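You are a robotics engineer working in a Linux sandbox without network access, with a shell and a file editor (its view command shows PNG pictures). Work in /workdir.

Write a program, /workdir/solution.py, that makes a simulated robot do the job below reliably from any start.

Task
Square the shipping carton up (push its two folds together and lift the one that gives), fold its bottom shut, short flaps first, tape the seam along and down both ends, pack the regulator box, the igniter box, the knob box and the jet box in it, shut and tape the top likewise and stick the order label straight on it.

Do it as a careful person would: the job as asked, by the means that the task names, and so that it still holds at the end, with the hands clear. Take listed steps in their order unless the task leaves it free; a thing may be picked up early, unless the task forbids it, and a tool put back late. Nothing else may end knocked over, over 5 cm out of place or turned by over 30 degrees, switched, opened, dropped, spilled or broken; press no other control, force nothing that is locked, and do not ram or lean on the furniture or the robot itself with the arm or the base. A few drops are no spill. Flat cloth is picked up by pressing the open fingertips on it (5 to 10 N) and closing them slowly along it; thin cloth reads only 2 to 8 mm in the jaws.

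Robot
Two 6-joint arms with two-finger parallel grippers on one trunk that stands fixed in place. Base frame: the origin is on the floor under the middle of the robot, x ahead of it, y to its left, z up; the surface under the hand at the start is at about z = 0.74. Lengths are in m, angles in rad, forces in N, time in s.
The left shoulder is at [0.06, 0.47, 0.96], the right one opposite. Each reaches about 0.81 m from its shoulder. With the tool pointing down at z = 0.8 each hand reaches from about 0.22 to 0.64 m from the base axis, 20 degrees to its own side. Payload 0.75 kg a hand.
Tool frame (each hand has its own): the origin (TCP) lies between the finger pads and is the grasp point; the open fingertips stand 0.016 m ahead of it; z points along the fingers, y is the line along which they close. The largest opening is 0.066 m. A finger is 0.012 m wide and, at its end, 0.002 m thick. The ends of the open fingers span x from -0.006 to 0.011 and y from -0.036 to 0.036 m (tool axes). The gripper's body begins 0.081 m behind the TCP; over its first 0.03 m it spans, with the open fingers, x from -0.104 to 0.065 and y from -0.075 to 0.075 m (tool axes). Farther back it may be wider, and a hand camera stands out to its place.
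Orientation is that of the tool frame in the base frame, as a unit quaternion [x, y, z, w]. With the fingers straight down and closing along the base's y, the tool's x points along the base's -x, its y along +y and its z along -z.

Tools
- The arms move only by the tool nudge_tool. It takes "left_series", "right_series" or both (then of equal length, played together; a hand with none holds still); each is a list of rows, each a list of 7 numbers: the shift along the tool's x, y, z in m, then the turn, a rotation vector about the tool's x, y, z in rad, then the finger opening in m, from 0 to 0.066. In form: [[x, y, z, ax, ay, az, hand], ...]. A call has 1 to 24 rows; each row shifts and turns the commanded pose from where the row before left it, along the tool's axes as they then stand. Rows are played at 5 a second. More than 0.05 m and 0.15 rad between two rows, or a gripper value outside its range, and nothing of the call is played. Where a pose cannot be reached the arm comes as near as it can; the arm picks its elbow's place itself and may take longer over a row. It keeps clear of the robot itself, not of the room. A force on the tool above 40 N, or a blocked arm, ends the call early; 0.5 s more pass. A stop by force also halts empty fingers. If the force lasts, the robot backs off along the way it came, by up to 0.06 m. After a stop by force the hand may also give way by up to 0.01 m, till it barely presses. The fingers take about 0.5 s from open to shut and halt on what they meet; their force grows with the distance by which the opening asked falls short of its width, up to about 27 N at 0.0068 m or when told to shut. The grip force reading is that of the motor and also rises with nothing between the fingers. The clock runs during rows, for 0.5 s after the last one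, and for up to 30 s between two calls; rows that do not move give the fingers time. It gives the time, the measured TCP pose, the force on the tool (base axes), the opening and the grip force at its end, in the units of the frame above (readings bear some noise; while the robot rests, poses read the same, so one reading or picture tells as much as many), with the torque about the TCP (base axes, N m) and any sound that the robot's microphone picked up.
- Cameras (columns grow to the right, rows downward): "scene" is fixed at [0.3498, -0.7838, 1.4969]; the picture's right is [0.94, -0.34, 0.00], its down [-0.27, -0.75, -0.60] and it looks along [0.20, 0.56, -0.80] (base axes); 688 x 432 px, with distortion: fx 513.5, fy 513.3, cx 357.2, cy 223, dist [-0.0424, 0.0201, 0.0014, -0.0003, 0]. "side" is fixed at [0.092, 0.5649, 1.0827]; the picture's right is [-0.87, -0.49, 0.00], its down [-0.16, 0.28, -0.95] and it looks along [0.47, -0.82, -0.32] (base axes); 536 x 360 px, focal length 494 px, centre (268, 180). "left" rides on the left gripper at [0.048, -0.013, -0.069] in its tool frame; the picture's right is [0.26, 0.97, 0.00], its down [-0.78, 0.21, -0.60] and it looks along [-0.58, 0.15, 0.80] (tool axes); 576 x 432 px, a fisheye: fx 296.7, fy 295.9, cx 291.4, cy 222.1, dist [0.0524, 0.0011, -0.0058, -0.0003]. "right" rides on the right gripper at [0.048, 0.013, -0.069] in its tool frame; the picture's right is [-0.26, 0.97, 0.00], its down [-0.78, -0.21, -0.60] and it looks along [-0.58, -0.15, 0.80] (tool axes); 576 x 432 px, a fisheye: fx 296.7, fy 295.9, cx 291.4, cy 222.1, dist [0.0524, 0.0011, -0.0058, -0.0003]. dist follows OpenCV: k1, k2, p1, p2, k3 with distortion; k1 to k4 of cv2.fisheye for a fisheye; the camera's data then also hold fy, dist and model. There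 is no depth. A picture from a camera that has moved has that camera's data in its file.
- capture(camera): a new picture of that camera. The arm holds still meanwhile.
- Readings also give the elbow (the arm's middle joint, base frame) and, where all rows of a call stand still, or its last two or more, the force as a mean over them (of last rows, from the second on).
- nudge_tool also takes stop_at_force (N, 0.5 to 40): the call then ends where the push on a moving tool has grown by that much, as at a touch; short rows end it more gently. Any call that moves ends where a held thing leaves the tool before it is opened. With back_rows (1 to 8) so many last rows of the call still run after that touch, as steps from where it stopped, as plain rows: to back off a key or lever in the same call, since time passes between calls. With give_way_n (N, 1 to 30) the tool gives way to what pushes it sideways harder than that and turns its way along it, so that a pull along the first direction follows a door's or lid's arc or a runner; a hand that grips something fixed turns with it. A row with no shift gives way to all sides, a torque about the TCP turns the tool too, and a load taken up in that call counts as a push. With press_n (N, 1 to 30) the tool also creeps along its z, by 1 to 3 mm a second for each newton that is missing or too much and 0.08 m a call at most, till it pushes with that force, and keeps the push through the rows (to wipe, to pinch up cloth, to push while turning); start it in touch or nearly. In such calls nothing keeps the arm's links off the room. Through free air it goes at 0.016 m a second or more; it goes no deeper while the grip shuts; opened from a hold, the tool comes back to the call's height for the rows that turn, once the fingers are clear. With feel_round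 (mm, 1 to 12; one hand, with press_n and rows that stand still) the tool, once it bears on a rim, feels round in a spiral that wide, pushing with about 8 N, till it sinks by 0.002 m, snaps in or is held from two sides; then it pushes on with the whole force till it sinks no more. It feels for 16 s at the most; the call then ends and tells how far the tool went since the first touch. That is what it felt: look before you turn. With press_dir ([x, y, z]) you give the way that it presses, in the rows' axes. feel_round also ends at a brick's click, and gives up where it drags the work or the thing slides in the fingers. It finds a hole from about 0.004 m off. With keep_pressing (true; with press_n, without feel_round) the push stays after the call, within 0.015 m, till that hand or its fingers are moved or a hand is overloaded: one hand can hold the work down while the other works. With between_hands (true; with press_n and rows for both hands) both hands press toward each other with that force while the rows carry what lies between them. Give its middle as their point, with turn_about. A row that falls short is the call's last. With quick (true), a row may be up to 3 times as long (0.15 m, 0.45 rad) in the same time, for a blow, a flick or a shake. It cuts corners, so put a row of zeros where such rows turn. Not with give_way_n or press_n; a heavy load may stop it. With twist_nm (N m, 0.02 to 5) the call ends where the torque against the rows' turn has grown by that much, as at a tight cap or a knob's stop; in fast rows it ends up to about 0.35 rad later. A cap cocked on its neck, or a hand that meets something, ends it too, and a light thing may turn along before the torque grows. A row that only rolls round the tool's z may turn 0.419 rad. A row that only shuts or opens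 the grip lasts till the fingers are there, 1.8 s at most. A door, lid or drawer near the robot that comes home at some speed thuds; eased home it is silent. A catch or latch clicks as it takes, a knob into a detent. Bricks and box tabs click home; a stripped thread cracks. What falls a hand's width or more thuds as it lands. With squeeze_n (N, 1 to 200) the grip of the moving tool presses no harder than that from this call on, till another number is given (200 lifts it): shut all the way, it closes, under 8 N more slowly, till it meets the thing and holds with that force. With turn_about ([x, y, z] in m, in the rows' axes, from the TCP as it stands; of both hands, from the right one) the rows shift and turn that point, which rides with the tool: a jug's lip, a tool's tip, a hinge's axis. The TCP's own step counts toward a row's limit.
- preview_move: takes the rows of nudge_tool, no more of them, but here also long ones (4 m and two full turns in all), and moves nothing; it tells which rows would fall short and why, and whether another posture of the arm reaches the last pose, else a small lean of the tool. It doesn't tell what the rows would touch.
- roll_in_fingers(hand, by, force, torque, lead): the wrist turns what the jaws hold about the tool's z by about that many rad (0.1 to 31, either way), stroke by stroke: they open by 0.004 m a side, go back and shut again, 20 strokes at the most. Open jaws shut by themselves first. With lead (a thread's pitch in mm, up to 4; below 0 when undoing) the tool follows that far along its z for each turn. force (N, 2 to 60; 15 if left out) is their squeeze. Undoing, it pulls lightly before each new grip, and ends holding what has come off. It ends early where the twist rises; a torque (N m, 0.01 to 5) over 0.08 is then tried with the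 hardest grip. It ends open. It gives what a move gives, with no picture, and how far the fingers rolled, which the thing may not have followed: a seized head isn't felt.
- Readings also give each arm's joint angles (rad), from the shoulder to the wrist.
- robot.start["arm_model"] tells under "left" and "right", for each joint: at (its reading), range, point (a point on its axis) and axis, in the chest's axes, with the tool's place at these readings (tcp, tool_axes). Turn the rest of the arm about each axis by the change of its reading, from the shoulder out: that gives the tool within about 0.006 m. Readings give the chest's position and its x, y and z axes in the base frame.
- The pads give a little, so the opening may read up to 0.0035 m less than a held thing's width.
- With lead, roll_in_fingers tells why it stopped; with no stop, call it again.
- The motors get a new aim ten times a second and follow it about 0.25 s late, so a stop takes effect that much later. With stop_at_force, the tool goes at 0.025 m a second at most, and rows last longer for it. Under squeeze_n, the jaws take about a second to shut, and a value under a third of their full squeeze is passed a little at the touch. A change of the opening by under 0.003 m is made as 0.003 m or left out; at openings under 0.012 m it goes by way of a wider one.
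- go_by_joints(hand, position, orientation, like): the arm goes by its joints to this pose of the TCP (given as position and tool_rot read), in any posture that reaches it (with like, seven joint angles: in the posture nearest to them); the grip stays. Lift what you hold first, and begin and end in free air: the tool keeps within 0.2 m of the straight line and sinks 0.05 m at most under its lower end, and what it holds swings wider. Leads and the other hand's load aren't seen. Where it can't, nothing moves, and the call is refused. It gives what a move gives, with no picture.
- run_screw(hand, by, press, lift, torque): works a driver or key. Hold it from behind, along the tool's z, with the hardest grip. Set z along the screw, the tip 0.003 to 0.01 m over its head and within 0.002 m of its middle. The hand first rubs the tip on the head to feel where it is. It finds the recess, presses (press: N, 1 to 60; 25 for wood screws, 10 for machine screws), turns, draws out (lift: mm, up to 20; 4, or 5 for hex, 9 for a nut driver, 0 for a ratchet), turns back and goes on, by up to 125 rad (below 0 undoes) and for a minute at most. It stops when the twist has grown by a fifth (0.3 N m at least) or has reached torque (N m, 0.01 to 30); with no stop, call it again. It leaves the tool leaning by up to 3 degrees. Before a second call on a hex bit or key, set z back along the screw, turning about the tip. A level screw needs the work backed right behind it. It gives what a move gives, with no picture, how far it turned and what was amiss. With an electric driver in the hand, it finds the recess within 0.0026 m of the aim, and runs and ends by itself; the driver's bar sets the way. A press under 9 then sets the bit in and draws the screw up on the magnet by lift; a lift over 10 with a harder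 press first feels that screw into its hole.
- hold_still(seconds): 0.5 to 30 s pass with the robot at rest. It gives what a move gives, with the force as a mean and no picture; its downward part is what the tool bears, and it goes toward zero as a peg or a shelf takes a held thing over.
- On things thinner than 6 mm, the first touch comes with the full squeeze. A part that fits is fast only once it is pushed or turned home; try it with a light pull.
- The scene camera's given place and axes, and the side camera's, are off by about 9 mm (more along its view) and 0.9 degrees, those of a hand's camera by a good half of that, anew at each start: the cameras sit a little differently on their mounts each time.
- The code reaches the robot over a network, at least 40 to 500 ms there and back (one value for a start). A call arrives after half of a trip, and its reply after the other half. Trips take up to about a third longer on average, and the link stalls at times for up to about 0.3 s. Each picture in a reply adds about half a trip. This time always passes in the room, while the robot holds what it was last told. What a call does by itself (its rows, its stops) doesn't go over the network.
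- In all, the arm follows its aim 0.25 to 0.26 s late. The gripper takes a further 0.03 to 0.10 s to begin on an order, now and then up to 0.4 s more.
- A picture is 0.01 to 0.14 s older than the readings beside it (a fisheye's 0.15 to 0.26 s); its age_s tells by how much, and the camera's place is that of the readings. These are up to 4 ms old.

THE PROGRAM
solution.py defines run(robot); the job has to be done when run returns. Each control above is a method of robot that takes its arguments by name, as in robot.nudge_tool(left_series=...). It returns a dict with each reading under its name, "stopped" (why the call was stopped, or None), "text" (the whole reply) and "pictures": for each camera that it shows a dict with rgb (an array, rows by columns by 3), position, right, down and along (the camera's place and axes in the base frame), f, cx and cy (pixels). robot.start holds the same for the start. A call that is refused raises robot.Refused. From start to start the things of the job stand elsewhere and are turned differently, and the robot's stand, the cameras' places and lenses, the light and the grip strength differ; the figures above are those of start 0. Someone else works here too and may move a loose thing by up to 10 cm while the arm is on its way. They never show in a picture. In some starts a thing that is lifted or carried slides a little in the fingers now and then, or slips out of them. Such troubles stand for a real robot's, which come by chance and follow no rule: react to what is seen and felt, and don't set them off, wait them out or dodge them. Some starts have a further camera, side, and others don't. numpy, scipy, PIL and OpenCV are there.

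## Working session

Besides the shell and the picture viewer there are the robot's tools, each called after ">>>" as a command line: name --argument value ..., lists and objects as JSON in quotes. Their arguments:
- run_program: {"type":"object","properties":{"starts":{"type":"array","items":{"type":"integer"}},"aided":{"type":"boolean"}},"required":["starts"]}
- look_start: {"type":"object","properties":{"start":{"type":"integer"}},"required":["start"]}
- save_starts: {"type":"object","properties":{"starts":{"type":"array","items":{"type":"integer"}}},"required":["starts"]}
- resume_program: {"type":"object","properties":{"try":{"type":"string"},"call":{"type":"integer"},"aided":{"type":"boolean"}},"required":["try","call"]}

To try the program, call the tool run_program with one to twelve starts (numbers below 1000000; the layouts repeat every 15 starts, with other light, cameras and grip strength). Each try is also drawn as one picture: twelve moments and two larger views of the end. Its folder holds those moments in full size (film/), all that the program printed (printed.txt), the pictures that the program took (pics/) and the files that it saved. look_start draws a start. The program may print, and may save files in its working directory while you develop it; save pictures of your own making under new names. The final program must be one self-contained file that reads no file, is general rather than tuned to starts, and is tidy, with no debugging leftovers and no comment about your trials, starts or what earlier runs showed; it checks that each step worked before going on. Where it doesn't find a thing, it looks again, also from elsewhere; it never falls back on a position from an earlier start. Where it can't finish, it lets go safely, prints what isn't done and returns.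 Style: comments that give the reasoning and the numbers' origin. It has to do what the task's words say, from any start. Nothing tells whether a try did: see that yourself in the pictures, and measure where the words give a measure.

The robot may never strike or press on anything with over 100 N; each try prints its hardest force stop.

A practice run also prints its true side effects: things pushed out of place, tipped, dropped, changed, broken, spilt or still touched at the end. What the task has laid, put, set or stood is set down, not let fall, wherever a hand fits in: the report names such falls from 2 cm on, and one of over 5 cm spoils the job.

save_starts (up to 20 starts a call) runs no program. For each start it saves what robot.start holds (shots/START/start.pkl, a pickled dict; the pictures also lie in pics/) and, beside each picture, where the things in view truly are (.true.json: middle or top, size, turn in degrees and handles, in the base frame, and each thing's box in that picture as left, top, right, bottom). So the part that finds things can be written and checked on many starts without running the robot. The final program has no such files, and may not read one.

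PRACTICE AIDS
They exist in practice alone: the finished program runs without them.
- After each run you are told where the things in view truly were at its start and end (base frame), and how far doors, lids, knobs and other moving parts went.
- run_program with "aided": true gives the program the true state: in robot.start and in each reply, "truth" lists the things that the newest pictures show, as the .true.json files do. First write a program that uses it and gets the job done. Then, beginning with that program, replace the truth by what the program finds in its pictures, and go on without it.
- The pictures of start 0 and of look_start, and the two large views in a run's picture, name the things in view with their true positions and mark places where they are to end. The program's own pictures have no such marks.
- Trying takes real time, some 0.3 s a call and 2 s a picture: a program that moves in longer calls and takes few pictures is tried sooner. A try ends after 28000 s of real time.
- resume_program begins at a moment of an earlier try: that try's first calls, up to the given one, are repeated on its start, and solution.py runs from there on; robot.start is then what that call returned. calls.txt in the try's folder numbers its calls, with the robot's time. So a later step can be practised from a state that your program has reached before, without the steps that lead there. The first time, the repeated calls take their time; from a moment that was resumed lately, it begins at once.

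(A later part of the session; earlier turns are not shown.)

```bash
cd /workdir && cat src/d_motion.py
```

```text
# ------------------------------------------------------------------ motion

OPEN = 0.066
REACH = 0.595   # shoulder to wrist; the arm is straight at 0.606 and weak near it
REST = np.array([-0.1, -0.5, 1.7, 0, 1.3, 0])   # hand drawn in, high, on its own side

# The hand as balls (x, y, z, radius in the tool frame), after the robot's description:
# the fingers' rail, the depth camera on -x, the fisheye on +x, the motor and the wrist.
BODY = np.array([[0, y, -0.098, 0.02] for y in (-0.055, -0.028, 0, 0.028, 0.055)]
                + [[-0.082, 0, -0.112, 0.028], [-0.045, 0, -0.115, 0.02], [0.044, 0, -0.072, 0.024],
                   [0.04, 0, -0.105, 0.022], [0, 0, -0.135, 0.035], [0, 0, -0.17, 0.04]])
FINGER = np.array([[0, 0.001, 0.011, 0.005], [0, 0.002, 0, 0.006], [0, 0.005, -0.015, 0.008],
                   [0, 0.009, -0.035, 0.012], [0, 0.014, -0.06, 0.018]])


def hand_balls(pose, gap, load=()):
    finger = FINGER + [0, gap / 2, 0, 0]
    balls = np.vstack([BODY, finger, finger * [1, -1, 1, 1], *load])
    return np.column_stack([pose[0] + balls[:, :3] @ pose[1].T, balls[:, 3]])


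def clearance(balls, faces):
    """Least distance from any ball to any of the (rectangular) faces."""
    offset = balls[:, None, :3] - faces[:, 0]
    for edge in (faces[:, 1] - faces[:, 0], faces[:, 3] - faces[:, 0]):
        share = np.clip((offset * edge).sum(-1) / ((edge * edge).sum(-1) + 1e-12), 0, 1)
        offset = offset - share[..., None] * edge
    return (np.linalg.norm(offset, axis=-1) - balls[:, 3:]).min()


def spacing(balls, others):
    return (np.linalg.norm(balls[:, None, :3] - others[:, :3], axis=-1) - balls[:, 3:] - others[:, 3]).min()


def body_clearance(balls):
    """Least distance to the robot's base plate and the arms' feet. The robot halts a hand 6 mm short of them."""
    plate = np.hypot(np.maximum(balls[:, 0] - 0.18, 0), np.maximum(balls[:, 2] - 0.835, 0)) - balls[:, 3]
    return min(plate.min(), spacing(balls, np.array([[*level(p, 0.85), 0.11] for p in SHOULDER.values()])))


def friction_band(side, q):
    """Reading less command at which each joint comes to rest, after turning up and after turning down.

    Friction sets the band's width; the shoulder also sags, the more the farther the hand is out."""
    _, wrist, tcp, _ = links(side, q)
    out = np.linalg.norm(level((wrist + tcp) / 2 - SHOULDER[side])) - 0.39
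    middle = np.array([0, 0.2 + 3.2 * out, -0.1, 0, 0.15, 0])
    half = np.array([0.17, 1.0 + 1.4 * out, 0.45, 0.2, 0.25, 0.22])
    return np.radians([middle - half, middle + half])


class Arm:
    """One arm. All poses are true ones: the joints' readings plus the offsets that survey() finds."""

    def __init__(self, side):
        self.side, self.sign = side, 1 if side == "left" else -1
        self.offset, self.mount_error, self.table_tone = np.zeros(6), np.zeros(6), None
        self.grip, self.held, self.load = OPEN, None, ()   # load: the held thing as balls in the tool frame
        self.way = np.zeros(6, int)   # for each joint: 1 if it last turned downward

    def read(self, reply):
        self.q = np.delete(reply[self.side + "_joint angles"], 2)
        self.gap = reply[self.side + "_finger_gap"]
        self.force = np.array(reply[self.side + "_contact_force"])

    @property
    def pose(self):
        return forward(self.side, self.q + self.offset)

    @property
    def aim(self):
        """Where the hand was last meant to be. What it presses on keeps it from there."""
        return forward(self.side, self.aim_q + self.offset)

    def postures(self, poses, start=None):
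        """The ways to pass through all poses without a jump, each as an array of joint readings."""
        if max(np.linalg.norm(p - R[:, 2] * HAND - SHOULDER[self.side]) for p, R in poses) > REACH + 0.008 * (start is not None):
            return []
        if start is None and any(p[0] < 0.36 and body_clearance(hand_balls((p, R), OPEN)) < 0.014 for p, R in poses):
            return []
        found = []
        for q in inverse(self.side, poses[0]) if start is None else [start + self.offset]:
            chain = []
            for pose in poses:
                q = advance(self.side, q, pose)
                if q is None:
                    break
                chain.append(q - self.offset)
            else:
                margin = 0.06 * (start is None)
                if np.all((chain > RANGE[:, 0] + margin) & (chain < RANGE[:, 1] - margin)):
                    found.append(np.array(chain))
        return found

    def reaches(self, poses):
        """Whether the arm can follow the poses with its wrist well bent forward. Near straight, it whirls."""
        return any(chain[:, 4].min() > 0.25 for chain in self.postures(poses))

    def eased(self, pose):
        """The pose, leaned about its fingertips toward the shoulder just as far as the arm's reach requires."""
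        tips = offset(pose, back=-0.016)[0]
        axis = unit(np.cross(pose[1][:, 2], tips - SHOULDER[self.side]))
        for lean in np.arange(0, 45, 0.5):
            leaned = tipped(tips, turn(axis, lean) @ pose[1])
            if np.linalg.norm(offset(leaned, back=HAND)[0] - SHOULDER[self.side]) < REACH - 0.012:
                return leaned
        return pose

    def balls(self, q):
        elbow, wrist, tcp, R = links(self.side, q + self.offset)
        forearm = [[*(wrist + (elbow - wrist) * s), 0.04] for s in np.linspace(0, 1, 6)]
        return np.vstack([hand_balls((tcp, R), self.grip, self.load), forearm])

    def rows(self, chain):
        """Rows for nudge_tool that lead along joint postures, with the friction allowed for."""
        rows = []
        for q in chain:
            moved = np.abs(q - self.aim_q) > 0.0015
            self.way = np.where(moved, q < self.aim_q, self.way)
            self.aim_q = np.where(moved, q, self.aim_q)
            p, R = forward(self.side, q - friction_band(self.side, q)[self.way, range(6)])
            shift, spin = self.sent[1].T @ (p - self.sent[0]), rotvec(self.sent[1].T @ R)
            shift *= min(1, 0.049 / (np.linalg.norm(shift) + 1e-12))
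            spin *= min(1, 0.148 / (np.linalg.norm(spin) + 1e-12))
            self.sent = self.sent[0] + self.sent[1] @ shift, self.sent[1] @ rot(spin)
            rows.append([*map(float, shift), *map(float, spin), float(self.grip)])
        return rows

    def restart(self):
        """Take the reading as the command, as the robot does after a stop."""
        self.aim_q, self.sent = self.q.copy(), forward(self.side, self.q)

    def settle(self, before):
        """After a move in free air the joints that moved lie at the edge of their friction band.
        Counting from there makes the next move take out whatever miss is left."""
        band, sent = friction_band(self.side, self.q), nearest(self.side, self.sent, self.q)
        lag = np.clip(self.q - (self.q if sent is None else sent), *band)
        lag = np.where((self.q - before) * (1 - 2 * self.way) > 0.006, band[self.way, range(6)], lag)
        self.aim_q, self.sent = self.q.copy(), forward(self.side, self.q - lag)


class Stopped(Trouble):
    """The robot ended a move early."""


class Rig:
    """Both arms, and the things that they have to keep clear of."""

    def __init__(self, robot):
        self.robot, self.things, self.fixed, self.heard = robot, {}, ROOM, ""
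        self.front = self.edge = None   # where the table ends toward the robot and toward its left
        self.gun_home, self.strip_whole = None, False
        self.left, self.right = self.arms = Arm("left"), Arm("right")
        self.truth = {}  #D
        self.call("hold_still", seconds=0.5)
        for arm in self.arms:
            arm.restart()

    def call(self, name, **arguments):
        reply = getattr(self.robot, name)(**arguments)
        self.debug(reply)  #D
        self.heard += " ".join(re.findall(r"heard:.*", reply["text"]))
        if "left_joint angles" in reply:
            for arm in self.arms:
                arm.read(reply)
        return reply

    def play(self, chains, touching=()):
        """Lead arms along joint postures, together; the other arm holds still."""
        before = {arm: arm.q.copy() for arm in chains}
        first, stops, count = 0, 0, max(map(len, chains.values())) + 1
        while first < count:
            steps = range(first, min(first + 24, count))
            series = {arm.side + "_series": arm.rows([chains[arm][min(i, len(chains[arm]) - 1)] for i in steps])
                      if arm in chains else [[0.0] * 6 + [float(arm.grip)]] * len(steps) for arm in self.arms}
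            reply = self.call("nudge_tool", **series)
            stop = reply["stopped"] or "out of reach" in reply["text"] and "a pose was out of reach"
            first += len(steps)
            if stop:
                self.report(chains, reply)  #D
                log(*[l[:300] for l in reply["text"].split("\n") if "reach" in l or "stopped" in l], [a.q.round(2) for a in chains])  #D
                for arm in self.arms:
                    arm.restart()
                # The robot also stops when a flap that merely slid between the fingers comes out of them,
                # and when friction in the joints adds to an intended push and the sum reads 40 N.
                row, stops = re.search(r"row (\d+)", stop), stops + 1
                slid = "left the tool" in stop and not any(arm.held for arm in self.arms)
                pushed = "force" in stop and touching
                for arm in self.arms:
                    if "left the tool" in stop and f"{arm.side} hand" in stop:
                        arm.held, arm.load = None, ()
                if not row or stops > 3 or not (slid or pushed):
                    raise Stopped(stop)
                first = steps[0] + int(row[1]) + (4 if pushed else 0)
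        self.report(chains, reply)  #D
        for arm in chains:
            if arm not in touching:
                arm.settle(before[arm])

    def follow(self, paths, touching=()):
        """Lead hands along equally many poses, a row to each; more where a joint would have to turn fast."""
        for _ in range(4):
            paths = {arm: path if arm.held or arm.postures(path, arm.aim_q) else list(map(arm.eased, path))
                     for arm, path in paths.items()}
            chains = {arm: arm.postures(path, arm.aim_q) for arm, path in paths.items()}
            if not all(chains.values()):
                log("NO CHAIN", [(a.side, a.aim_q, p[0][0], p[-1][0]) for a, p in paths.items() if not chains[a]])  #D
                raise Trouble("a hand cannot follow its path")
            fast = np.max([np.abs(np.diff([arm.aim_q, *chains[arm][0]], axis=0)).max(1) for arm in paths], axis=0) > 0.25
            if not fast.any():
                break
            paths = {arm: [p for a, b, more in zip([arm.aim] + path, path, fast) for p in between(a, b, count=1 + more)]
                     for arm, path in paths.items()}
        self.play({arm: chain[0] for arm, chain in chains.items()}, touching)

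    def go(self, goals, step=0.02, touching=(), exact=False):
        """Move hands straight to poses. With 'exact', a miss of over 2 mm is taken out afterwards."""
        count = max(len(between(arm.aim, goal, step)) for arm, goal in goals.items())
        self.follow({arm: between(arm.aim, goal, count=count) for arm, goal in goals.items()}, touching)
        if exact and any(np.linalg.norm(arm.pose[0] - goal[0]) > 0.002 for arm, goal in goals.items()):
            self.go(goals, step, touching)

    def shift(self, moves, **how):
        self.go({arm: (arm.aim[0] + move, arm.aim[1]) for arm, move in moves.items()}, **how)

    def jaws(self, gaps):
        for arm, gap in gaps.items():
            arm.grip = gap
        reply = self.call("nudge_tool", **{arm.side + "_series": [[0.0] * 6 + [float(arm.grip)]] * 3 for arm in self.arms})
        log("jaws", [(a.side[0], round(a.gap * 1000, 1)) for a in gaps], reply["stopped"] or "")  #D
        if reply["stopped"]:
            for arm in self.arms:
                arm.restart()

    def grasp(self, arm, thing, thinnest, thickest, load=()):
        """Shut the jaws and check by their opening that the thing is between them."""
        self.jaws({arm: 0})
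        if not thinnest <= arm.gap <= thickest:
            raise Trouble(f"the {thing.name} was not gripped")
        arm.held, arm.load = thing, load

    def release(self, arm, gap):
        arm.held, arm.load = None, ()
        self.jaws({arm: min(gap, OPEN)})

    def back_off(self):
        """After a mishap: lower what is still held until it rests on something, let go, and draw both hands away."""
        for arm in self.arms:
            with suppress(Trouble):
                while arm.held and TABLE < arm.aim[0][2] > arm.pose[0][2] - 0.012:
                    self.shift({arm: -Z * 0.012}, step=0.004, touching=[arm])
            self.release(arm, arm.gap + 0.02)
        for arm in self.arms:
            with suppress(Trouble):
                self.go({arm: offset(arm.aim, Z * 0.02, 0.05)}, 0.01)
                self.go({arm: (level(arm.aim[0], max(arm.aim[0][2], 1.03)), arm.aim[1])})
        self.rest(*self.arms)

    def faces(self, *skip):
        skip += self.left.held, self.right.held
        return np.concatenate([self.fixed] + [t.solid() for t in self.things.values() if t not in skip])

    def other(self, arm):
        return self.arms[arm is self.left]

    def room(self, arm):
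        """A function that gives how far this arm, in a posture, is from the things and the other arm."""
        faces, others = self.faces(), self.other(arm).balls(self.other(arm).q)

        def free(q):
            balls = arm.balls(q)
            return min(clearance(balls, faces), spacing(balls, others), body_clearance(balls))
        return free

    def travel(self, arm, goal):
        """Go to a posture through free air, joint by joint, arching over or round what is in the way."""
        if spacing(arm.balls(goal), self.other(arm).balls(self.other(arm).q)) < 0.015:
            self.rest(self.other(arm))
        start, free = arm.aim_q, self.room(arm)
        s = np.linspace(0, 1, 25)
        need = np.minimum(0.03, np.minimum(free(start) + 0.2 * s, free(goal) + 0.2 * (1 - s)) - 0.004)
        best = -np.inf, None
        for arch in sorted(product((0, -0.3), np.arange(0, -0.9, -0.1), (0, 0.3, -0.3)), key=np.linalg.norm):
            def path(s, arch=arch):
                return start + np.outer(s, goal - start) + np.outer(np.sin(np.pi * s), [*arch, 0, 0, 0])
            margin = min(min(free(q) - n, q[2] - 0.4 + 1e-3, 3 - q[2]) for q, n in zip(path(s), need))
            best = max(best, (margin, path), key=lambda b: b[0])
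            if margin >= 0:
                break
        log("travel", arm.side, goal.round(1), np.round(arch, 1), round(best[0], 3))  #D
        if best[0] < -0.025:
            raise Trouble(f"no free way for the {arm.side} arm")
        fine = best[1](np.linspace(0, 1, 121))
        poses = [forward(arm.side, q) for q in fine]
        cost = np.cumsum([0] + [max(np.linalg.norm(b[0] - a[0]) / 0.035, np.linalg.norm(rotvec(a[1].T @ b[1])) / 0.13,
                                    np.abs(k - q).max() / 0.15) for a, b, q, k in zip(poses, poses[1:], fine, fine[1:])])
        marks = np.linspace(0, cost[-1], int(cost[-1]) + 3)[1:]
        self.play({arm: best[1](np.interp(marks, cost + np.arange(121) * 1e-9, np.linspace(0, 1, 121)))})
        if np.abs(arm.q - goal).max() > 0.3:
            raise Trouble(f"the {arm.side} arm ended in another posture")

    def choose(self, arm, options):
        """Of options (cost, poses, tag), take the cheapest that the arm can follow.
        Returns its tag and the posture to begin in. A wrist bent backward counts extra."""
        best = np.inf, None, None
        for cost, poses, tag in sorted(options, key=lambda option: option[0]):
            if cost >= best[0]:
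                break
            for chain in arm.postures(through(poses, 0.03, 0.15)):
                total = cost + 0.02 * np.abs(chain[0] - arm.q).sum() + 0.5 * (chain[0][4] < 0) + (np.abs(chain[:, 4]).min() < 0.2)
                best = min(best, (total, tag, chain[0]), key=lambda b: b[0])
        if best[2] is None:
            raise Trouble(f"the {arm.side} hand cannot reach")
        return best[1:]

    def approach(self, arm, options, gap):
        """Choose among options, go to the first pose with the jaws at 'gap', and return the tag."""
        tag, q = self.choose(arm, options)
        arm.grip = gap
        self.travel(arm, q)
        return tag

    def rest(self, *arms):
        for arm in arms:
            if np.abs(arm.q - REST).max() > 0.1:
                self.travel(arm, REST)

    def look(self, arm):
        """A picture from where the hand is, once the soft joints have come to rest."""
        self.call("hold_still", seconds=0.5)
        picture = self.call("capture", camera=arm.side)["pictures"][arm.side]
        self.keep(arm, picture)  #D
        return Shot(arm, picture)

    def view(self, arm, eye, target, roll=0):
        """A picture of a target from about 'eye', with the hand rolled about so far from its easy posture."""
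        arm.grip = OPEN
        free, options = self.room(arm), []
        # The fingers fill the picture's lower half, so the target is put 13 degrees above the middle.
        own = frame([-0.39, 0.1 * arm.sign, 0.914], Y)
        for back, extra in product((0, 0.04, 0.08, 0.12), (0, 25, -25, 50, -50)):
            place = eye + unit(SHOULDER[arm.side] + Z * 0.2 - eye) * back
            gaze = unit(target - place)
            R = turn(gaze, roll + extra) @ frame(gaze, left_of(place - SHOULDER[arm.side])) @ own.T
            pose = place - R @ [0.048, -0.013 * arm.sign, -0.069], R
            options += [(back + abs(extra) / 500, q[0]) for q in arm.postures([pose]) if q[0][4] > 0.2]
        for _, q in sorted(options, key=lambda option: option[0]):
            if free(q) > 0.025:
                self.travel(arm, q)
                return self.look(arm)
        raise Trouble(f"the {arm.side} camera finds no place to look from")

    def debug(self, r):  #D
        self.clock = r.get("clock", getattr(self, "clock", 0))  #D
        self.now = {t["name"].replace("shipping carton ", "").replace("shipping ", ""): t for t in r.get("truth", [])} or getattr(self, "now", {})  #D
        self.truth.update(self.now)  #D
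        for l in r["text"].split("\n"):  #D
            if l.startswith("heard"): log("   ", l[:100])  #D
    def report(self, chains, r):  #D
        for a in chains:  #D
            log(round(self.clock), a.side[0], a.pose[0], "miss", ((a.pose[0] - a.aim[0]) * 1000).round(), np.degrees(rotvec(a.pose[1] @ a.aim[1].T)).round(), "F", a.force.round(), "g", round(a.gap * 1000, 1), (r["stopped"] or "")[:90], "SHORT" * ("out of reach" in r["text"]))  #D
    def state(self, tag=""):  #D
        t = self.now; c = t.get("carton")  #D
        s = " ".join(f"{''.join(w[0] for w in k.split())}={v['now']:.0f}" for k, v in sorted(t.items()) if "now" in v and abs(v["now"]) > 1.5 and k != "back wall")  #D
        if c: log("   >>", tag, c["centre"], c["yaw"], c["tilt"], s, *[(t[k]["centre"], t[k]["yaw"], t[k]["tilt"]) for k in t if k == tag])  #D
    def save(self, name):  #D
        things = {k: (t.pose, t.z, getattr(t, "upright", None)) for k, t in self.things.items()}  #D
        rest = {k: v for k, v in self.__dict__.items() if k not in ("robot", "things", "left", "right", "arms")}  #D
        pickle.dump((things, rest, [dict(a.__dict__, held=a.held and a.held.name) for a in self.arms]), open(f"state_{name}.pkl", "wb")); log("SAVED", name, "clock", self.clock)  #D
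    def resume(self):  #D
        if not RESUME: return 0  #D
        found = [pickle.load(open(f, "rb")) for run in RESUME[0].split() for f in glob.glob(f"/workdir/runs/{run}*/state_{RESUME[1]}.pkl")]  #D
        things, rest, arms = min(found, key=lambda d: abs(d[1]["clock"] - self.clock) + 10 * np.abs(d[2][0]["q"] - self.left.q).sum() + 10 * np.abs(d[2][1]["q"] - self.right.q).sum())  #D
        if abs(rest["clock"] - self.clock) > 4: raise SystemExit(f"wrong call: clock {self.clock} for {rest['clock']}")  #D
        self.__dict__.update(rest)  #D
        for a, d in zip(self.arms, arms): a.__dict__.update(d); a.load = a.load or ()  #D
        self.things = rebuild(things)  #D
        for a in self.arms: a.held = self.things.get(a.held) if isinstance(a.held, str) else None  #D
        return RESUME[2] if len(RESUME) > 2 else RESUME[1] + 1  #D
    def keep(self, arm, picture):  #D
        self.count = getattr(self, "count", 0) + 1  #D
        log("shot", self.count, arm.side, arm.q.round(2))  #D
        pickle.dump(dict(side=arm.side, q=arm.q.copy(), pic=picture, truth=self.now, offset=arm.offset, mount=arm.mount_error, tone=arm.table_tone, things={k: (t.pose, t.z, getattr(t, 'upright', None)) for k, t in self.things.items()}), open(f"shot_{self.count:03d}.pkl", "wb"))  #D
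def rebuild(things):  #D
    out, fresh = {}, {e[0].name: e[0] for e in wanted()}  #D
    for k, (pose, z, upright) in things.items():  #D
        t = fresh[k] if len(pose) == 3 else Thing("carton", "card", lying, pose, detail=20) if len(pose) == 4 else Carton(upright, pose, 0)  #D
        t.pose, t.z, out[k] = np.array(pose), z, t  #D
    return out  #D
```

```bash
cd /workdir && cat src/i_boxes.py
```

```text
# ---------------------------------------------------------------- the boxes

# Two stacks on the seam's line, clear of the left short flap's swing (which comes within 0.04 of the middle).
# For each box: its place along the seam, the box below, and whether it lies across the seam.
PACKING = {"regulator box": (-0.065, None, 0), "igniter box": (-0.066, "regulator box", 0),
           "knob box": (0.014, None, 0), "jet box": (0.008, "knob box", 1)}


def box_grip(box, quarter, tilt, slide=0.0):
    """A grip on a box's upper 20 mm, as a tool pose in the box's own axes. The hand leans by 'tilt' toward its bulky side."""
    a = heading(90 * quarter)
    point = Z * max(box.size[2] - 0.02, 0.01) + a * slide
    return tipped(point, frame(-Z * cos(tilt) - a * sin(tilt), left_of(a), a))


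def box_grips(box):
    """All grips that the jaws are wide enough for, the plainest first."""
    grips = [(abs(tilt) / 60 + abs(slide) * 20, box_grip(box, quarter, tilt, slide))
             for quarter, tilt, slide in product(range(4), (0, 15, -15, 30, -30, 45, -45), (0, 0.022, -0.022))
             if box.size[1 - quarter % 2] < 0.06 and abs(slide) < box.size[quarter % 2] / 2 - 0.015]
    return [grip for _, grip in sorted(grips, key=lambda g: g[0])]


def holding(grip, pose, z=TABLE):
    """The hand's pose while it holds a box at a pose."""
    return level(pose, z) + turn(Z, pose[2]) @ grip[0], turn(Z, pose[2]) @ grip[1]


def way_to(grip, pose):
    """The hand's way down to a box on the table. It runs along the fingers, and so also under the label."""
    end = holding(grip, pose)
    return [offset(end, Z * 0.015, 0.085), offset(end, Z * 0.015), end]


def usable(arm, way, faces, least=0.008):
    """Whether the open hand can follow a way, with its wrist bent forward, and keeps clear of some faces."""
    return arm.reaches(way) and min(clearance(hand_balls(pose, OPEN), faces) for pose in way) > least


def surroundings(rig, *skip):
    """Faces of all but the table top and the things to skip."""
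    return rig.faces(*skip)[1:]


def packing_ways(rig, box, carton):
    """Grips for packing a box, each with the hand's way down into the carton, the roomiest first.
    The jaws shut across the seam, for the hand is narrow enough only that way."""
    along, below, across = PACKING[box.name]
    z = TABLE + 2 * CARD + (BOXES[below][1][2] if below else 0)
    found = []
    for half_turn, lean in product((0, 180), range(5, 41, 5)):
        grip = box_grip(box, across, lean * cos(half_turn))
        end = holding(grip, [*carton.at(along)[:2], carton.pose[2] + half_turn - 90 * across], z)
        way = [offset(end, level(-0.35 * along * carton.t, 0.955 - z)), offset(end, Z * 0.03), end]
        if rig.left.reaches(way):
            room = min(clearance(hand_balls(pose, OPEN)[:len(BODY)], carton.faces()) for pose in through(way))
            found.append((room, grip, way))
    found.sort(key=lambda entry: -entry[0])
    return [(grip, way) for room, grip, way in found if room > min(0.01, found[0][0] - 0.001)]


def take_box(rig, arm, box, grip):
    rig.approach(arm, [(0, way_to(grip, box.pose), None)], OPEN)
    confirm(rig, arm, box)
    way = way_to(grip, box.pose)
    rig.go({arm: offset(way[1], back=0.025)}, exact=True)
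    rig.follow({arm: through([arm.aim] + way[1:], 0.008)})
    width, ends = np.abs(grip[1][:, 1] @ box.size), (box.size[0] - box.size[1]) / 2
    rig.grasp(arm, box, width - 0.006, width + 0.004,
              [[*(grip[1].T @ ([x, 0, box.size[2] / 2] - grip[0])), 0.033] for x in (-ends, ends)])
    rig.follow({arm: through(way[::-1], 0.012)})


def put_box(rig, arm, way):
    """Set the held box down at the end of a way and withdraw along it."""
    rig.approach(arm, [(0, way, None)], 0)
    rig.go({arm: way[0]}, exact=True)
    rig.go({arm: way[1]}, 0.012, exact=True)
    rig.go({arm: offset(way[2], -Z * 0.002)}, 0.004, [arm])
    rig.state(arm.held.name)  #D
    rig.release(arm, arm.gap + 0.016)
    rig.follow({arm: through(way[::-1], 0.012)})


def bring_box(rig, arm, box, grip, way):
    """Take a box to the end of a way. If that fails with the box in hand, it is put back where it lay."""
    rig.rest(rig.other(arm))
    take_box(rig, arm, box, grip)
    try:
        put_box(rig, arm, way)
    finally:
        if arm.held:
            put_box(rig, arm, way_to(grip, box.pose))


def packable(rig, box, pose, ways, faces, least=0.005):
    """Of the packing ways, one whose grip the left hand can take on a box at a pose: that pose
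    (a box looks alike from several sides), the grip and the way. None if there is none."""
    for (grip, way), spin in product(ways, range(0, 360, box.symmetry)):
        if usable(rig.left, way_to(grip, pose + [0, 0, spin]), faces, least):
            return pose + [0, 0, spin], grip, way
    return None


def new_place(rig, arm, box, near, good):
    """A move (arm, box, grip, pose) to the free spot nearest to 'near' that is good(pose), or None."""
    faces = surroundings(rig, box)
    grips = [grip for grip in box_grips(box) if usable(arm, way_to(grip, box.pose), faces, 0.005)]
    spots = np.array(list(product(np.arange(rig.front + 0.03, 0.63, 0.015), np.arange(-0.03, rig.edge - 0.02, 0.015), range(0, 180, 30))))
    for pose in sorted(spots, key=lambda p: np.linalg.norm(p[:2] - near[:2])) if grips else ():
        foot = box.rim(pose)[0, :, ::3].reshape(-1, 3)
        if (foot[:, 0].min() > rig.front + 0.005 and foot[:, 1].max() < rig.edge - 0.005
                and clearance(np.pad(foot + Z * 0.01, ((0, 0), (0, 1))), faces) > 0.016 and good(pose)):
            for grip, spin in product(grips, range(0, 360, box.symmetry)):
                if usable(arm, way_to(grip, pose + [0, 0, spin]), faces):
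                    return arm, box, grip, pose + [0, 0, spin]
    return None


def move_box(rig, arm, box, grip, pose):
    log("park", box.name, arm.side, box.pose, "->", pose)  #D
    bring_box(rig, arm, box, grip, way_to(grip, pose))
    box.pose = pose
    confirm(rig, arm, box)


def loose_boxes(rig):
    return [rig.things[name] for name in PACKING if name in rig.things]


def review_boxes(rig):
    """Bring the poses of the boxes on the table up to date."""
    middle = np.mean([box.centre for box in loose_boxes(rig)], axis=0)
    shots = [rig.view(rig.left, middle + [-0.06, 0.05, 0.33], middle)]
    for box in loose_boxes(rig):
        if not locate(shots, box) and not convincing(find(shots, box, BOX_ZONE, 90)):
            sight(rig, rig.left, box)


def arrangement(rig, boxes, carton, keep_out):
    """Moves after which the boxes lie clear of some balls and can be packed in their order.
    Where the table is crowded, the nearest spots may lead to a dead end; then others are drawn by lot."""
    ways = {box: packing_ways(rig, box, carton) for box in boxes}
    start, lots = [box.pose for box in boxes], np.random.default_rng(0)

    def ready(box, pose, margin):
        if clearance(keep_out, box.faces(pose)) < margin:
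            return False
        faces = np.concatenate([surroundings(rig, rig.things["carton"], *boxes[:boxes.index(box) + 1]), carton.faces()])
        return all(packable(rig, box, pose + [0, 0, miss * margin], ways[box], faces, 0.005 + margin) for miss in (0, -600, 600))

    def moves(waiting, near):
        for box in waiting:
            yield new_place(rig, rig.left, box, near(box), lambda pose: ready(box, pose, 0.005))
        for box in waiting:   # What the left hand cannot get at, the right one passes over.
            faces = surroundings(rig, box)
            if not any(usable(rig.left, way_to(grip, box.pose), faces, 0.005) for grip in box_grips(box)):
                yield new_place(rig, rig.right, box, box.pose, lambda pose: usable(rig.left, way_to(box_grip(box, 0, 15), pose), faces, 0.015))
        for box in boxes:   # A box that is well placed may still be in another's way.
            if box not in waiting:
                yield new_place(rig, rig.left, box, near(box), lambda pose: np.linalg.norm((pose - box.pose)[:2]) > 0.06 and ready(box, pose, 0.005))

    for attempt in range(12):
        plan = []
        for _ in range(8):
            waiting = [box for box in (lots.permutation(boxes) if attempt else boxes) if not ready(box, box.pose, 0)]
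            move = waiting and next(filter(None, moves(waiting, lambda box: box.pose[:2] + lots.normal(0, 0.1 * (attempt > 0), 2))), None)
            if not move:
                break
            plan.append(move)
            move[1].pose = move[3]
        for box, pose in zip(boxes, start):
            box.pose = pose
        log("arrangement", attempt, len(plan), len(waiting))  #D
        if not waiting:
            return plan
    raise Trouble("the boxes cannot be laid ready")


def clearing_moves(rig):
    """Moves for the boxes that lie where the carton or the hands will go."""
    place = squaring_place(rig)
    lean = squaring_lean(rig, place)
    rims = [flat_carton(pose).rim()[..., ::2, :] for pose in np.linspace(rig.things["carton"].pose, place, 4)]
    keep_out = np.vstack([[[*level(centre, TABLE + 0.02), 0.165] for centre in (PIVOT, packing_spot(rig))],
                          np.pad(np.reshape(rims, (-1, 3)), ((0, 0), (0, 1)), constant_values=0.015),
                          hand_balls(stop_pose(place, lean, 30, OPEN), OPEN) + [0, 0, 0, 0.012],
                          hand_balls(stop_pose(place, lean, 52, 0), 0) + [0, 0, 0, 0.012]])
    carton = Carton(True, packing_spot(rig), COURSE, 90, (-22, 0, -22, 0))
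    return arrangement(rig, loose_boxes(rig), carton, keep_out)


def make_room(rig):
    for move in clearing_moves(rig):
        move_box(rig, *move)


def has_room(rig):
    review_boxes(rig)
    return not clearing_moves(rig)


def pack(rig, name):
    box, carton = rig.things[name], rig.things["carton"]
    for move in arrangement(rig, loose_boxes(rig), carton, np.zeros((1, 4))):
        move_box(rig, *move)
    how = packable(rig, box, box.pose, packing_ways(rig, box, carton), surroundings(rig, box), 0.002)
    if not how:
        raise Trouble(f"the {name} cannot be packed from where it lies")
    box.pose, grip, way = how
    bring_box(rig, rig.left, box, grip, way)


def packed(rig, name):
    """Whether the box's colour shows inside the carton. Its label may take up half of its top."""
    box, (carton, _) = rig.things[name], examine(rig, rig.things["carton"])
    shot = rig.view(rig.left, carton.at(0.04, 0.01, 0.2), carton.centre)
    inside = grid(np.arange(-0.11, 0.11, 0.002), np.arange(-0.075, 0.075, 0.002), 0) @ carton.axes.T + carton.centre
    area = (sample(shot.colour(box.colour), shot.pixels(inside)) > 0.5).sum() * 0.002**2
    log("packed", name, round(area / (box.size[0] * box.size[1]), 2))  #D
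    if area > 0.2 * box.size[0] * box.size[1]:
        del rig.things[name]
    else:
        review_boxes(rig)
    return name not in rig.things
```

```bash
cd /workdir && cat src/a_head.py src/c_models.py src/e_survey.py
```

```text
"""Erect a shipping carton, tape its bottom, pack four boxes, tape its top and label it.

Lengths are in m. Angles are in degrees wherever a helper such as heading() or
turn() takes them; joint angles and rotation vectors are in rad.
"""
import copy
import re
from contextlib import suppress
from functools import partial
from itertools import product

import cv2
import numpy as np
from scipy.spatial.transform import Rotation
import pickle, glob, time, os, sys  #D
np.set_printoptions(precision=3, suppress=True, linewidth=200)  #D
LOG = []  #D
def log(*a):  #D
    if not LOG: LOG.append(open('log.txt', 'w'))  #D
    print(*a, file=LOG[0], flush=True)  #D

X, Y, Z = np.eye(3)
TABLE = 0.74


class Trouble(Exception):
    """A step cannot be done or did not work."""


# ---------------------------------------------------------------- geometry

def unit(v):
    return np.asarray(v, float) / np.linalg.norm(v)


def cos(deg):
    return np.cos(np.radians(deg))


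def sin(deg):
    return np.sin(np.radians(deg))


def heading(deg):
    return np.array([cos(deg), sin(deg), 0.0])


def bearing(v):
    return np.degrees(np.arctan2(v[1], v[0]))


def wrap(deg, period=360):
    return (deg + period / 2) % period - period / 2


def level(p, z=0.0):
    return np.array([p[0], p[1], z])


def left_of(v):
    return np.array([-v[1], v[0], 0.0])


def rot(w):
    return cv2.Rodrigues(np.asarray(w, float))[0]


def turn(axis, deg):
    return rot(axis * np.radians(deg))


def rotvec(R):
    return Rotation.from_matrix(R).as_rotvec()


def frame(along, closing, bulge=np.zeros(3)):
    """Tool axes with the fingers pointing 'along' and shutting along 'closing'.
    With 'bulge', the hand's bulky side (the depth camera, on its -x) is turned that way."""
    z = unit(along)
    y = unit(closing - z * (closing @ z))
    if np.cross(y, z) @ bulge > 0:
        y = -y
    return np.column_stack([np.cross(y, z), y, z])


def tipped(point, R, gap=0.0, side=np.zeros(3)):
    """Tool pose that puts the fingertips (16 mm ahead of the TCP) at a point.
    With open jaws and a 'side', it is the tip of the finger on that side."""
    return point - R @ [0, np.sign(R[:, 1] @ side) * gap / 2, 0.016], R


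def offset(pose, shift=0.0, back=0.0):
    """A pose shifted, and drawn back along the fingers."""
    return pose[0] + shift - pose[1][:, 2] * back, pose[1]


def between(a, b, step=0.02, twist=0.09, count=None):
    """Evenly spaced poses after pose a, up to pose b."""
    w = rotvec(a[1].T @ b[1])
    count = count or int(max(1, np.ceil(np.linalg.norm(b[0] - a[0]) / step), np.ceil(np.linalg.norm(w) / twist)))
    return [(a[0] + (b[0] - a[0]) * s, a[1] @ rot(w * s)) for s in np.arange(1, count + 1) / count]


def through(poses, step=0.02, twist=0.09):
    return [poses[0]] + [p for a, b in zip(poses, poses[1:]) for p in between(a, b, step, twist)]


def cuboid(low, high):
    """The six faces of a box, as corners (6, 4, 3)."""
    corners = np.array([[(low, high)[i >> k & 1][k] for k in range(3)] for i in range(8)], float)
    return corners[[[0, 1, 3, 2], [4, 5, 7, 6], [0, 1, 5, 4], [2, 3, 7, 6], [0, 2, 6, 4], [1, 3, 7, 5]]]


# -------------------------------------------------------------- kinematics
# Link lengths, the upper arm's bend and the joint ranges are those of
# robot.start["arm_model"]. The third of the seven joint readings never moves
# and is left out; the left arm mirrors the right one.

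UPPER, FORE, HAND, BEND = 0.3058, 0.3000, 0.1997, 0.196
SHOULDER = {"left": np.array([0.06, 0.47, 0.96]), "right": np.array([0.06, -0.47, 0.96])}
MIRROR = {"left": np.array([-1, 1, 1, -1, 1, -1.0]), "right": np.ones(6)}
RANGE = np.array([[-3.054, 3.054], [-1.815, 1.222], [0.035, 3.106], [-3.054, 3.054], [-1.833, 2.199], [-3.054, 3.054]])
FLANGE = np.column_stack([-Z, Y, X])


def links(side, q):
    """Elbow, wrist, TCP and tool axes at joint angles q."""
    q = q * MIRROR[side]
    R = rot(Z * q[0])
    elbow = SHOULDER[side] + R @ rot(Y * (q[1] + BEND))[:, 2] * UPPER
    R = R @ rot(Y * (q[1] + q[2] - np.pi / 2))
    wrist = elbow + R[:, 0] * FORE
    R = R @ rot(X * q[3]) @ rot(Y * q[4]) @ rot(X * q[5])
    return elbow, wrist, wrist + R[:, 0] * HAND, R @ FLANGE


def forward(side, q):
    return links(side, q)[2:]


def inverse(side, pose):
    """The elbow-up postures that reach a pose: none, or one for each way the wrist can bend."""
    w = pose[0] - pose[1][:, 2] * HAND - SHOULDER[side]
    d = np.linalg.norm(w)
    if not 0.1 < d < UPPER + FORE - 0.001:
        return []
    q1 = np.arctan2(w[1], w[0])
    q2 = np.arccos(w[2] / d) - np.arccos((UPPER**2 + d * d - FORE**2) / (2 * UPPER * d)) - BEND
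    q3 = np.pi + BEND - np.arccos((UPPER**2 + FORE**2 - d * d) / (2 * UPPER * FORE))
    M = (rot(Z * q1) @ rot(Y * (q2 + q3 - np.pi / 2))).T @ pose[1] @ FLANGE.T
    found = [np.array([q1, q2, q3, np.arctan2(s * M[1, 0], -s * M[2, 0]), s * np.arccos(np.clip(M[0, 0], -1, 1)),
                       np.arctan2(s * M[0, 1], s * M[0, 2])]) * MIRROR[side] for s in (1, -1)]
    return [q for q in found if np.all((q > RANGE[:, 0]) & (q < RANGE[:, 1]))]


def nearest(side, pose, q):
    return min(inverse(side, pose), key=lambda k: np.abs(k - q).sum(), default=None)


def advance(side, q, pose, splits=4):
    """The posture in which the hand arrives at a pose by the straight way from posture q; None if it would have to jump."""
    end = nearest(side, pose, q)
    if end is None or np.abs(end - q).max() < 0.5:
        return end
    if splits:
        q = advance(side, q, between(forward(side, q), pose, count=2)[0], splits - 1)
        return None if q is None else advance(side, q, pose, splits - 1)
    return None

# ------------------------------------------------------- the things' shapes
# Half sizes of the carton: 0.24 x 0.17 inside, of 3.5 mm card. The long flaps hinge
# one thickness further out than the short ones, so that they close over them.

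HALF_LONG, HALF_SHORT, CARD, FLAP = 0.12, 0.085, 0.0035, 0.085
HINGE_LONG, HINGE_SHORT = 0.0505, 0.047   # from the middle of the walls


def sleeve(angle, lower, upper):
    """Faces of the carton's tube, whose short walls stand at 'angle' to the long ones.

    x runs along the long walls and z along the tube; the origin is its middle. 'lower' and 'upper'
    give how far the flaps at each end are folded inward, for the walls at -y, +x, +y and -x."""
    w = heading(angle) * HALF_SHORT
    corners = [X * HALF_LONG * i + w * j for i, j in ((-1, -1), (1, -1), (1, 1), (-1, 1))]
    faces = []
    for k in range(4):
        a, b = corners[k], corners[(k + 1) % 4]
        along, hinge = unit(b - a), (HINGE_LONG, HINGE_SHORT)[k % 2]
        out = -left_of(along)
        for skin in (0, CARD):
            faces.append([p + out * skin + Z * hinge * s for p, s in ((a, -1), (b, -1), (b, 1), (a, 1))])
            for s, fold in ((-1, lower[k]), (1, upper[k])):
                root = out * skin * cos(fold) + Z * s * (hinge + skin * sin(fold))
                tip = root + (Z * s * cos(fold) - out * sin(fold)) * FLAP
                c, d = a + along * 0.002, b - along * 0.002
                faces.append([c + root, d + root, d + tip, c + tip])
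    return np.array(faces)


def lying(angle):
    """The tube on a long wall; the origin lies under the middle of that wall."""
    faces = sleeve(angle, [0] * 4, [0] * 4) + heading(angle) * HALF_SHORT + Y * CARD
    return faces[..., [0, 2, 1]]


def lying_tube(place, angle):
    return Thing("carton", "card", lying, [*place[:3], angle], detail=20)


def flat_carton(pose=(0, 0, -90)):
    """The carton as it comes: the folded tube gapes by 2 degrees. Its heading points to the right."""
    faces = lying(2)
    return Thing("carton", "card", lambda: faces, pose, detail=24)


class Carton(Thing):
    """The squared carton: upright on its shut bottom, or bottom up on the edges of its top flaps.
    After place and heading, its pose holds the walls' angle and the folds of the four upper flaps.

    t runs along the seam toward the robot's left, v across it, away from the robot."""

    def __init__(self, upright, place, course, angle=90, flaps=(0, 0, 0, 0)):
        self.upright = upright
        super().__init__("carton", "card", self.sides, [*place[:2], course, angle, *flaps],
                         TABLE + HINGE_LONG + (0.002 if upright else FLAP), detail=20)

    def sides(self, angle, *upper):
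        return sleeve(angle, [90 * self.upright] * 4, upper)

    @property
    def t(self):
        return heading(self.pose[2])

    @property
    def v(self):
        return -left_of(self.t)

    def at(self, along=0.0, across=0.0, up=0.0):
        """A point measured from the middle of the shut upper face."""
        return (self.centre + self.t * along - heading(self.pose[2] + self.pose[3]) * across
                + Z * (HINGE_LONG + 0.0025 + up))


BOXES = {"regulator box": ("blue", (0.090, 0.055, 0.038)), "igniter box": ("red", (0.085, 0.045, 0.030)),
         "knob box": ("green", (0.052, 0.052, 0.038)), "jet box": ("yellow", (0.050, 0.040, 0.026))}


class Box(Thing):
    """One of the boxes to pack. Its heading is that of its longer side."""

    def __init__(self, name):
        colour, self.size = BOXES[name]
        self.symmetry = 90 if self.size[0] == self.size[1] else 180
        super().__init__(name, colour, self.sides, [0, 0, 0])

    def sides(self):
        return cuboid(np.multiply(self.size, (-0.5, -0.5, 0)), np.multiply(self.size, (0.5, 0.5, 1)))


LABEL_HALF, LABEL_Z = np.array([0.057, 0.038]), 0.815


def label_shape():
    return np.array([[[i * LABEL_HALF[0], j * LABEL_HALF[1], 0] for i, j in ((-1, -1), (1, -1), (1, 1), (-1, 1))]])


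# The label lies on a black feeder and sticks out of its front by 24 mm.
FEEDER = cuboid((-0.033, -0.06, TABLE - LABEL_Z), (0.085, 0.06, 0))

# The tape gun lying on its side; x runs from the handle to the head. Only the red parts,
# the handle and the face of the roll's hub, are fitted.
GUN_HALF, HUB = 0.029, np.array([0.035, 0.011, 0.025])
ROLLER = np.array([0.1415, -0.0505, 0])   # the pressing roller, 12 mm in radius
GUN_RED = np.concatenate([cuboid((-0.152, -0.026, -0.015), (-0.028, -0.006, 0.014)),
                          [[HUB] + [HUB + heading(a + 22.5 * k) * 0.038 for k in range(3)] for a in range(0, 360, 45)]])
GUN_BULK = np.concatenate([cuboid((-0.019, -0.043, -GUN_HALF), (0.089, 0.065, GUN_HALF)),
                           cuboid((0.08, -0.063, -GUN_HALF), (0.154, -0.01, GUN_HALF))])

# What is always there: the table and the instruction board
# (an A3 sheet that leans back by 30 degrees), taken as near as the carton leaves room for.
ROOM = np.array([[[0.2, -1, TABLE], [1, -1, TABLE], [1, 1, TABLE], [0.2, 1, TABLE]],
                 [[0.64, -0.5, TABLE], [0.64, 0.0, TABLE], [0.79, 0.0, 1.0], [0.79, -0.5, 1.0]]])


# ------------------------------------------------------- finding the things

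# Places of the camera, what it looks at and the hand's roll. They cover the table and
# differ much in the wrist's three angles, whose offsets could not be told apart otherwise.
VIEWS = {"right": [((0.36, -0.30, 1.18), (0.46, -0.24), -70), ((0.44, -0.50, 1.15), (0.53, -0.55), 0),
                   ((0.50, -0.60, 1.06), (0.47, -0.40), -110), ((0.28, -0.55, 1.04), (0.50, -0.42), 40),
                   ((0.48, -0.34, 1.10), (0.45, -0.26), 110), ((0.36, -0.10, 1.08), (0.45, -0.25), 160),
                   ((0.38, -0.12, 1.08), (0.45, 0.04), 0)],
         "left": [((0.36, 0.20, 1.16), (0.47, 0.13), 40), ((0.50, 0.34, 1.06), (0.46, 0.12), 100),
                  ((0.28, 0.32, 1.04), (0.47, 0.13), -30), ((0.48, 0.20, 1.10), (0.45, 0.10), -110),
                  ((0.34, 0.04, 1.08), (0.45, 0.12), -160), ((0.35, 0.04, 1.10), (0.45, -0.16), 20),
                  ((0.48, 0.12, 1.05), (0.45, -0.10), 70)]}
BOX_ZONE = (0.24, 0.72, -0.2, 0.45)


def wanted():
    """The things of the job, each with the zone to search and how far its heading may differ."""
    return [(flat_carton(), (0.25, 0.8, -0.6, 0.1), 40),
            *[(Box(name), BOX_ZONE, 90) for name in BOXES],
            (Thing("label", "paper", label_shape, [0, 0, 0], LABEL_Z, bulk=FEEDER), (0.42, 0.78, -0.08, 0.42), 40),
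            (Thing("tape gun", "red", lambda: GUN_RED, [0, 0, 15], TABLE + GUN_HALF, bulk=GUN_BULK), (0.3, 0.8, -0.85, -0.3), 60)]


def convincing(fit):
    """Labels on the boxes and shadows spoil up to a third of a true outline."""
    return fit[0] > 0.6 and fit[1] > 25


def survey(rig):
    """Look over the table with both hands, find the things and calibrate the arms on them."""
    shots, missing = [], wanted()
    rig.rest(rig.left)
    for shift in (np.zeros(3), np.array([0.04, 0.06, 0.04]), np.array([0, -0.08, 0.04])):
        for arm in (rig.right, rig.left):
            for eye, target, roll in VIEWS[arm.side]:
                shot, known = rig.view(arm, eye + shift, level(target + shift[:2], TABLE), roll), list(rig.things.values())
                if known and align(shot, known):
                    shots.append(shot)
                    calibrate(shots, known, 0.01)
                for entry in list(missing):
                    if convincing(find([shot], *entry)):
                        rig.things[entry[0].name] = entry[0]
                        missing.remove(entry)
                if rig.things and not known:
                    shots.append(shot)
            rig.rest(arm)
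        if not rig.things:
            continue
        for slack in (0.01, 0.003, 0.001):
            calibrate(shots, list(rig.things.values()), slack)
        for shot in shots:
            shot.slack[:] = 0
        tally = calibrate(shots, list(rig.things.values()), 0)
        log("survey", [np.degrees(a.offset).round(1) for a in rig.arms], (tally[..., 0].sum(1) / np.maximum(tally[..., 1].sum(1), 1)).round(1), tally.sum(0).tolist())  #D
        # What fits badly in most shots was mistaken, or has been moved meanwhile.
        for thing, (fits, shown) in zip(list(rig.things.values()), tally.sum(0)):
            if fits < 0.5 * shown:
                missing += [entry for entry in wanted() if entry[0].name == rig.things.pop(thing.name, thing).name]
        for entry in list(missing):
            if convincing(find(shots[-14:], *entry)):
                rig.things[entry[0].name] = entry[0]
                missing.remove(entry)
        if not missing:
            rig.front, rig.edge = table_edges(shots)
            log('edges', rig.front, rig.edge)  #D
            # Racks on the neighbouring bench stand 0.124 high, from 0.07 beyond the edge.
            rig.fixed = np.concatenate([ROOM, cuboid((0.3, rig.edge + 0.07, TABLE), (0.7, rig.edge + 0.3, TABLE + 0.124))])
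            return
    raise Trouble("not found: " + ", ".join(entry[0].name for entry in missing))


def table_edges(shots):
    """Where the table's colour ends toward the robot and toward the neighbouring bench."""
    def end(points):
        seen = sum(sample(shot.lit, shot.pixels(points)) for shot in shots)
        table = sum(sample(shot.colour("table"), shot.pixels(points)) for shot in shots)
        return points[0, np.cumsum(np.percentile(table / (seen + 0.1), 80, axis=0) - 0.4).argmax()]
    return (end(grid(np.arange(0.34, 0.18, -0.004), np.arange(-0.5, 0.22, 0.01), TABLE).swapaxes(0, 1))[0],
            end(grid(np.arange(0.32, 0.7, 0.01), np.arange(0.2, 0.55, 0.004), TABLE))[1])


def locate(shots, thing):
    """Bring a thing's pose up to date. It may have been moved by 10 cm.
    Returns by how many the outline's points that fit outnumber the others; 0 if the thing is not seen."""
    start = thing.pose.copy()
    best = refine(shots, thing, (12, 8, 4, 3)), thing.pose.copy()
    if best[0][0] < 0.8:
        thing.pose = start.copy()
        x, y = start[:2] + thing.faces().mean((0, 1))[:2] - thing.centre[:2]
        fit = find(shots, thing, (x - 0.14, x + 0.14, y - 0.14, y + 0.14), 90 if isinstance(thing, Box) else 40)
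        best = max(best, (fit, thing.pose), key=lambda b: b[0][0] * b[0][1])
    thing.pose = best[1] if convincing(best[0]) else start
    log("   locate", thing.name, np.round(best[0], 2), thing.pose, "moved", (thing.pose - start)[:3] * [1000, 1000, 1])  #D
    return best[0][1] * (2 - 1 / best[0][0]) if convincing(best[0]) else 0


def confirm(rig, arm, thing):
    """A last look from just above a thing, before it is touched. It takes out what the arm's calibration leaves."""
    planned = thing.pose.copy()
    if not locate([rig.look(arm)], thing) or np.linalg.norm(thing.pose[:2] - planned[:2]) > 0.02:
        raise Trouble(f"the {thing.name} is not where it was")
    thing.pose[2] = planned[2] + wrap(thing.pose[2] - planned[2], getattr(thing, "symmetry", 360))


def sight(rig, arm, thing):
    """Look at a thing from above, and from other sides if it is not seen from there."""
    middle, shots = thing.faces().mean((0, 1)), []
    for back, aside, height, roll in ((0.07, 0, 0.3, 0), (0.05, 0.1, 0.36, 90), (0.1, -0.12, 0.34, -90), (0, 0, 0.4, 170)):
        toward = unit(level(SHOULDER[arm.side] - middle))
        shots.append(rig.view(arm, middle + toward * back + left_of(toward) * aside + Z * height, middle, roll))
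        if locate(shots[-1:], thing) or len(shots) > 1 and locate(shots, thing):
            return shots[-1]
    raise Trouble(f"the {thing.name} is not to be seen")


def examine(rig, *guesses):
    """Look at the opened carton from both sides, and again from elsewhere if need be.
    Of some guesses at its state, the one that fits best is taken as the carton. Returns it and the shots."""
    middle = guesses[0].faces().mean((0, 1))
    for back, aside, height in ((0.1, 0.24, 0.27), (0.16, 0.2, 0.33), (0.02, 0.28, 0.3)):
        shots = [rig.view(arm, middle + [-back, aside * arm.sign, height], middle) for arm in rig.arms]
        scores = [locate(shots, guess) for guess in guesses]
        log("   scores", np.round(scores))  #D
        if max(scores):
            rig.things["carton"] = guesses[np.argmax(scores)]
            rig.state("truth")  #D
            return rig.things["carton"], shots
    raise Trouble("the carton is not to be made out")
```

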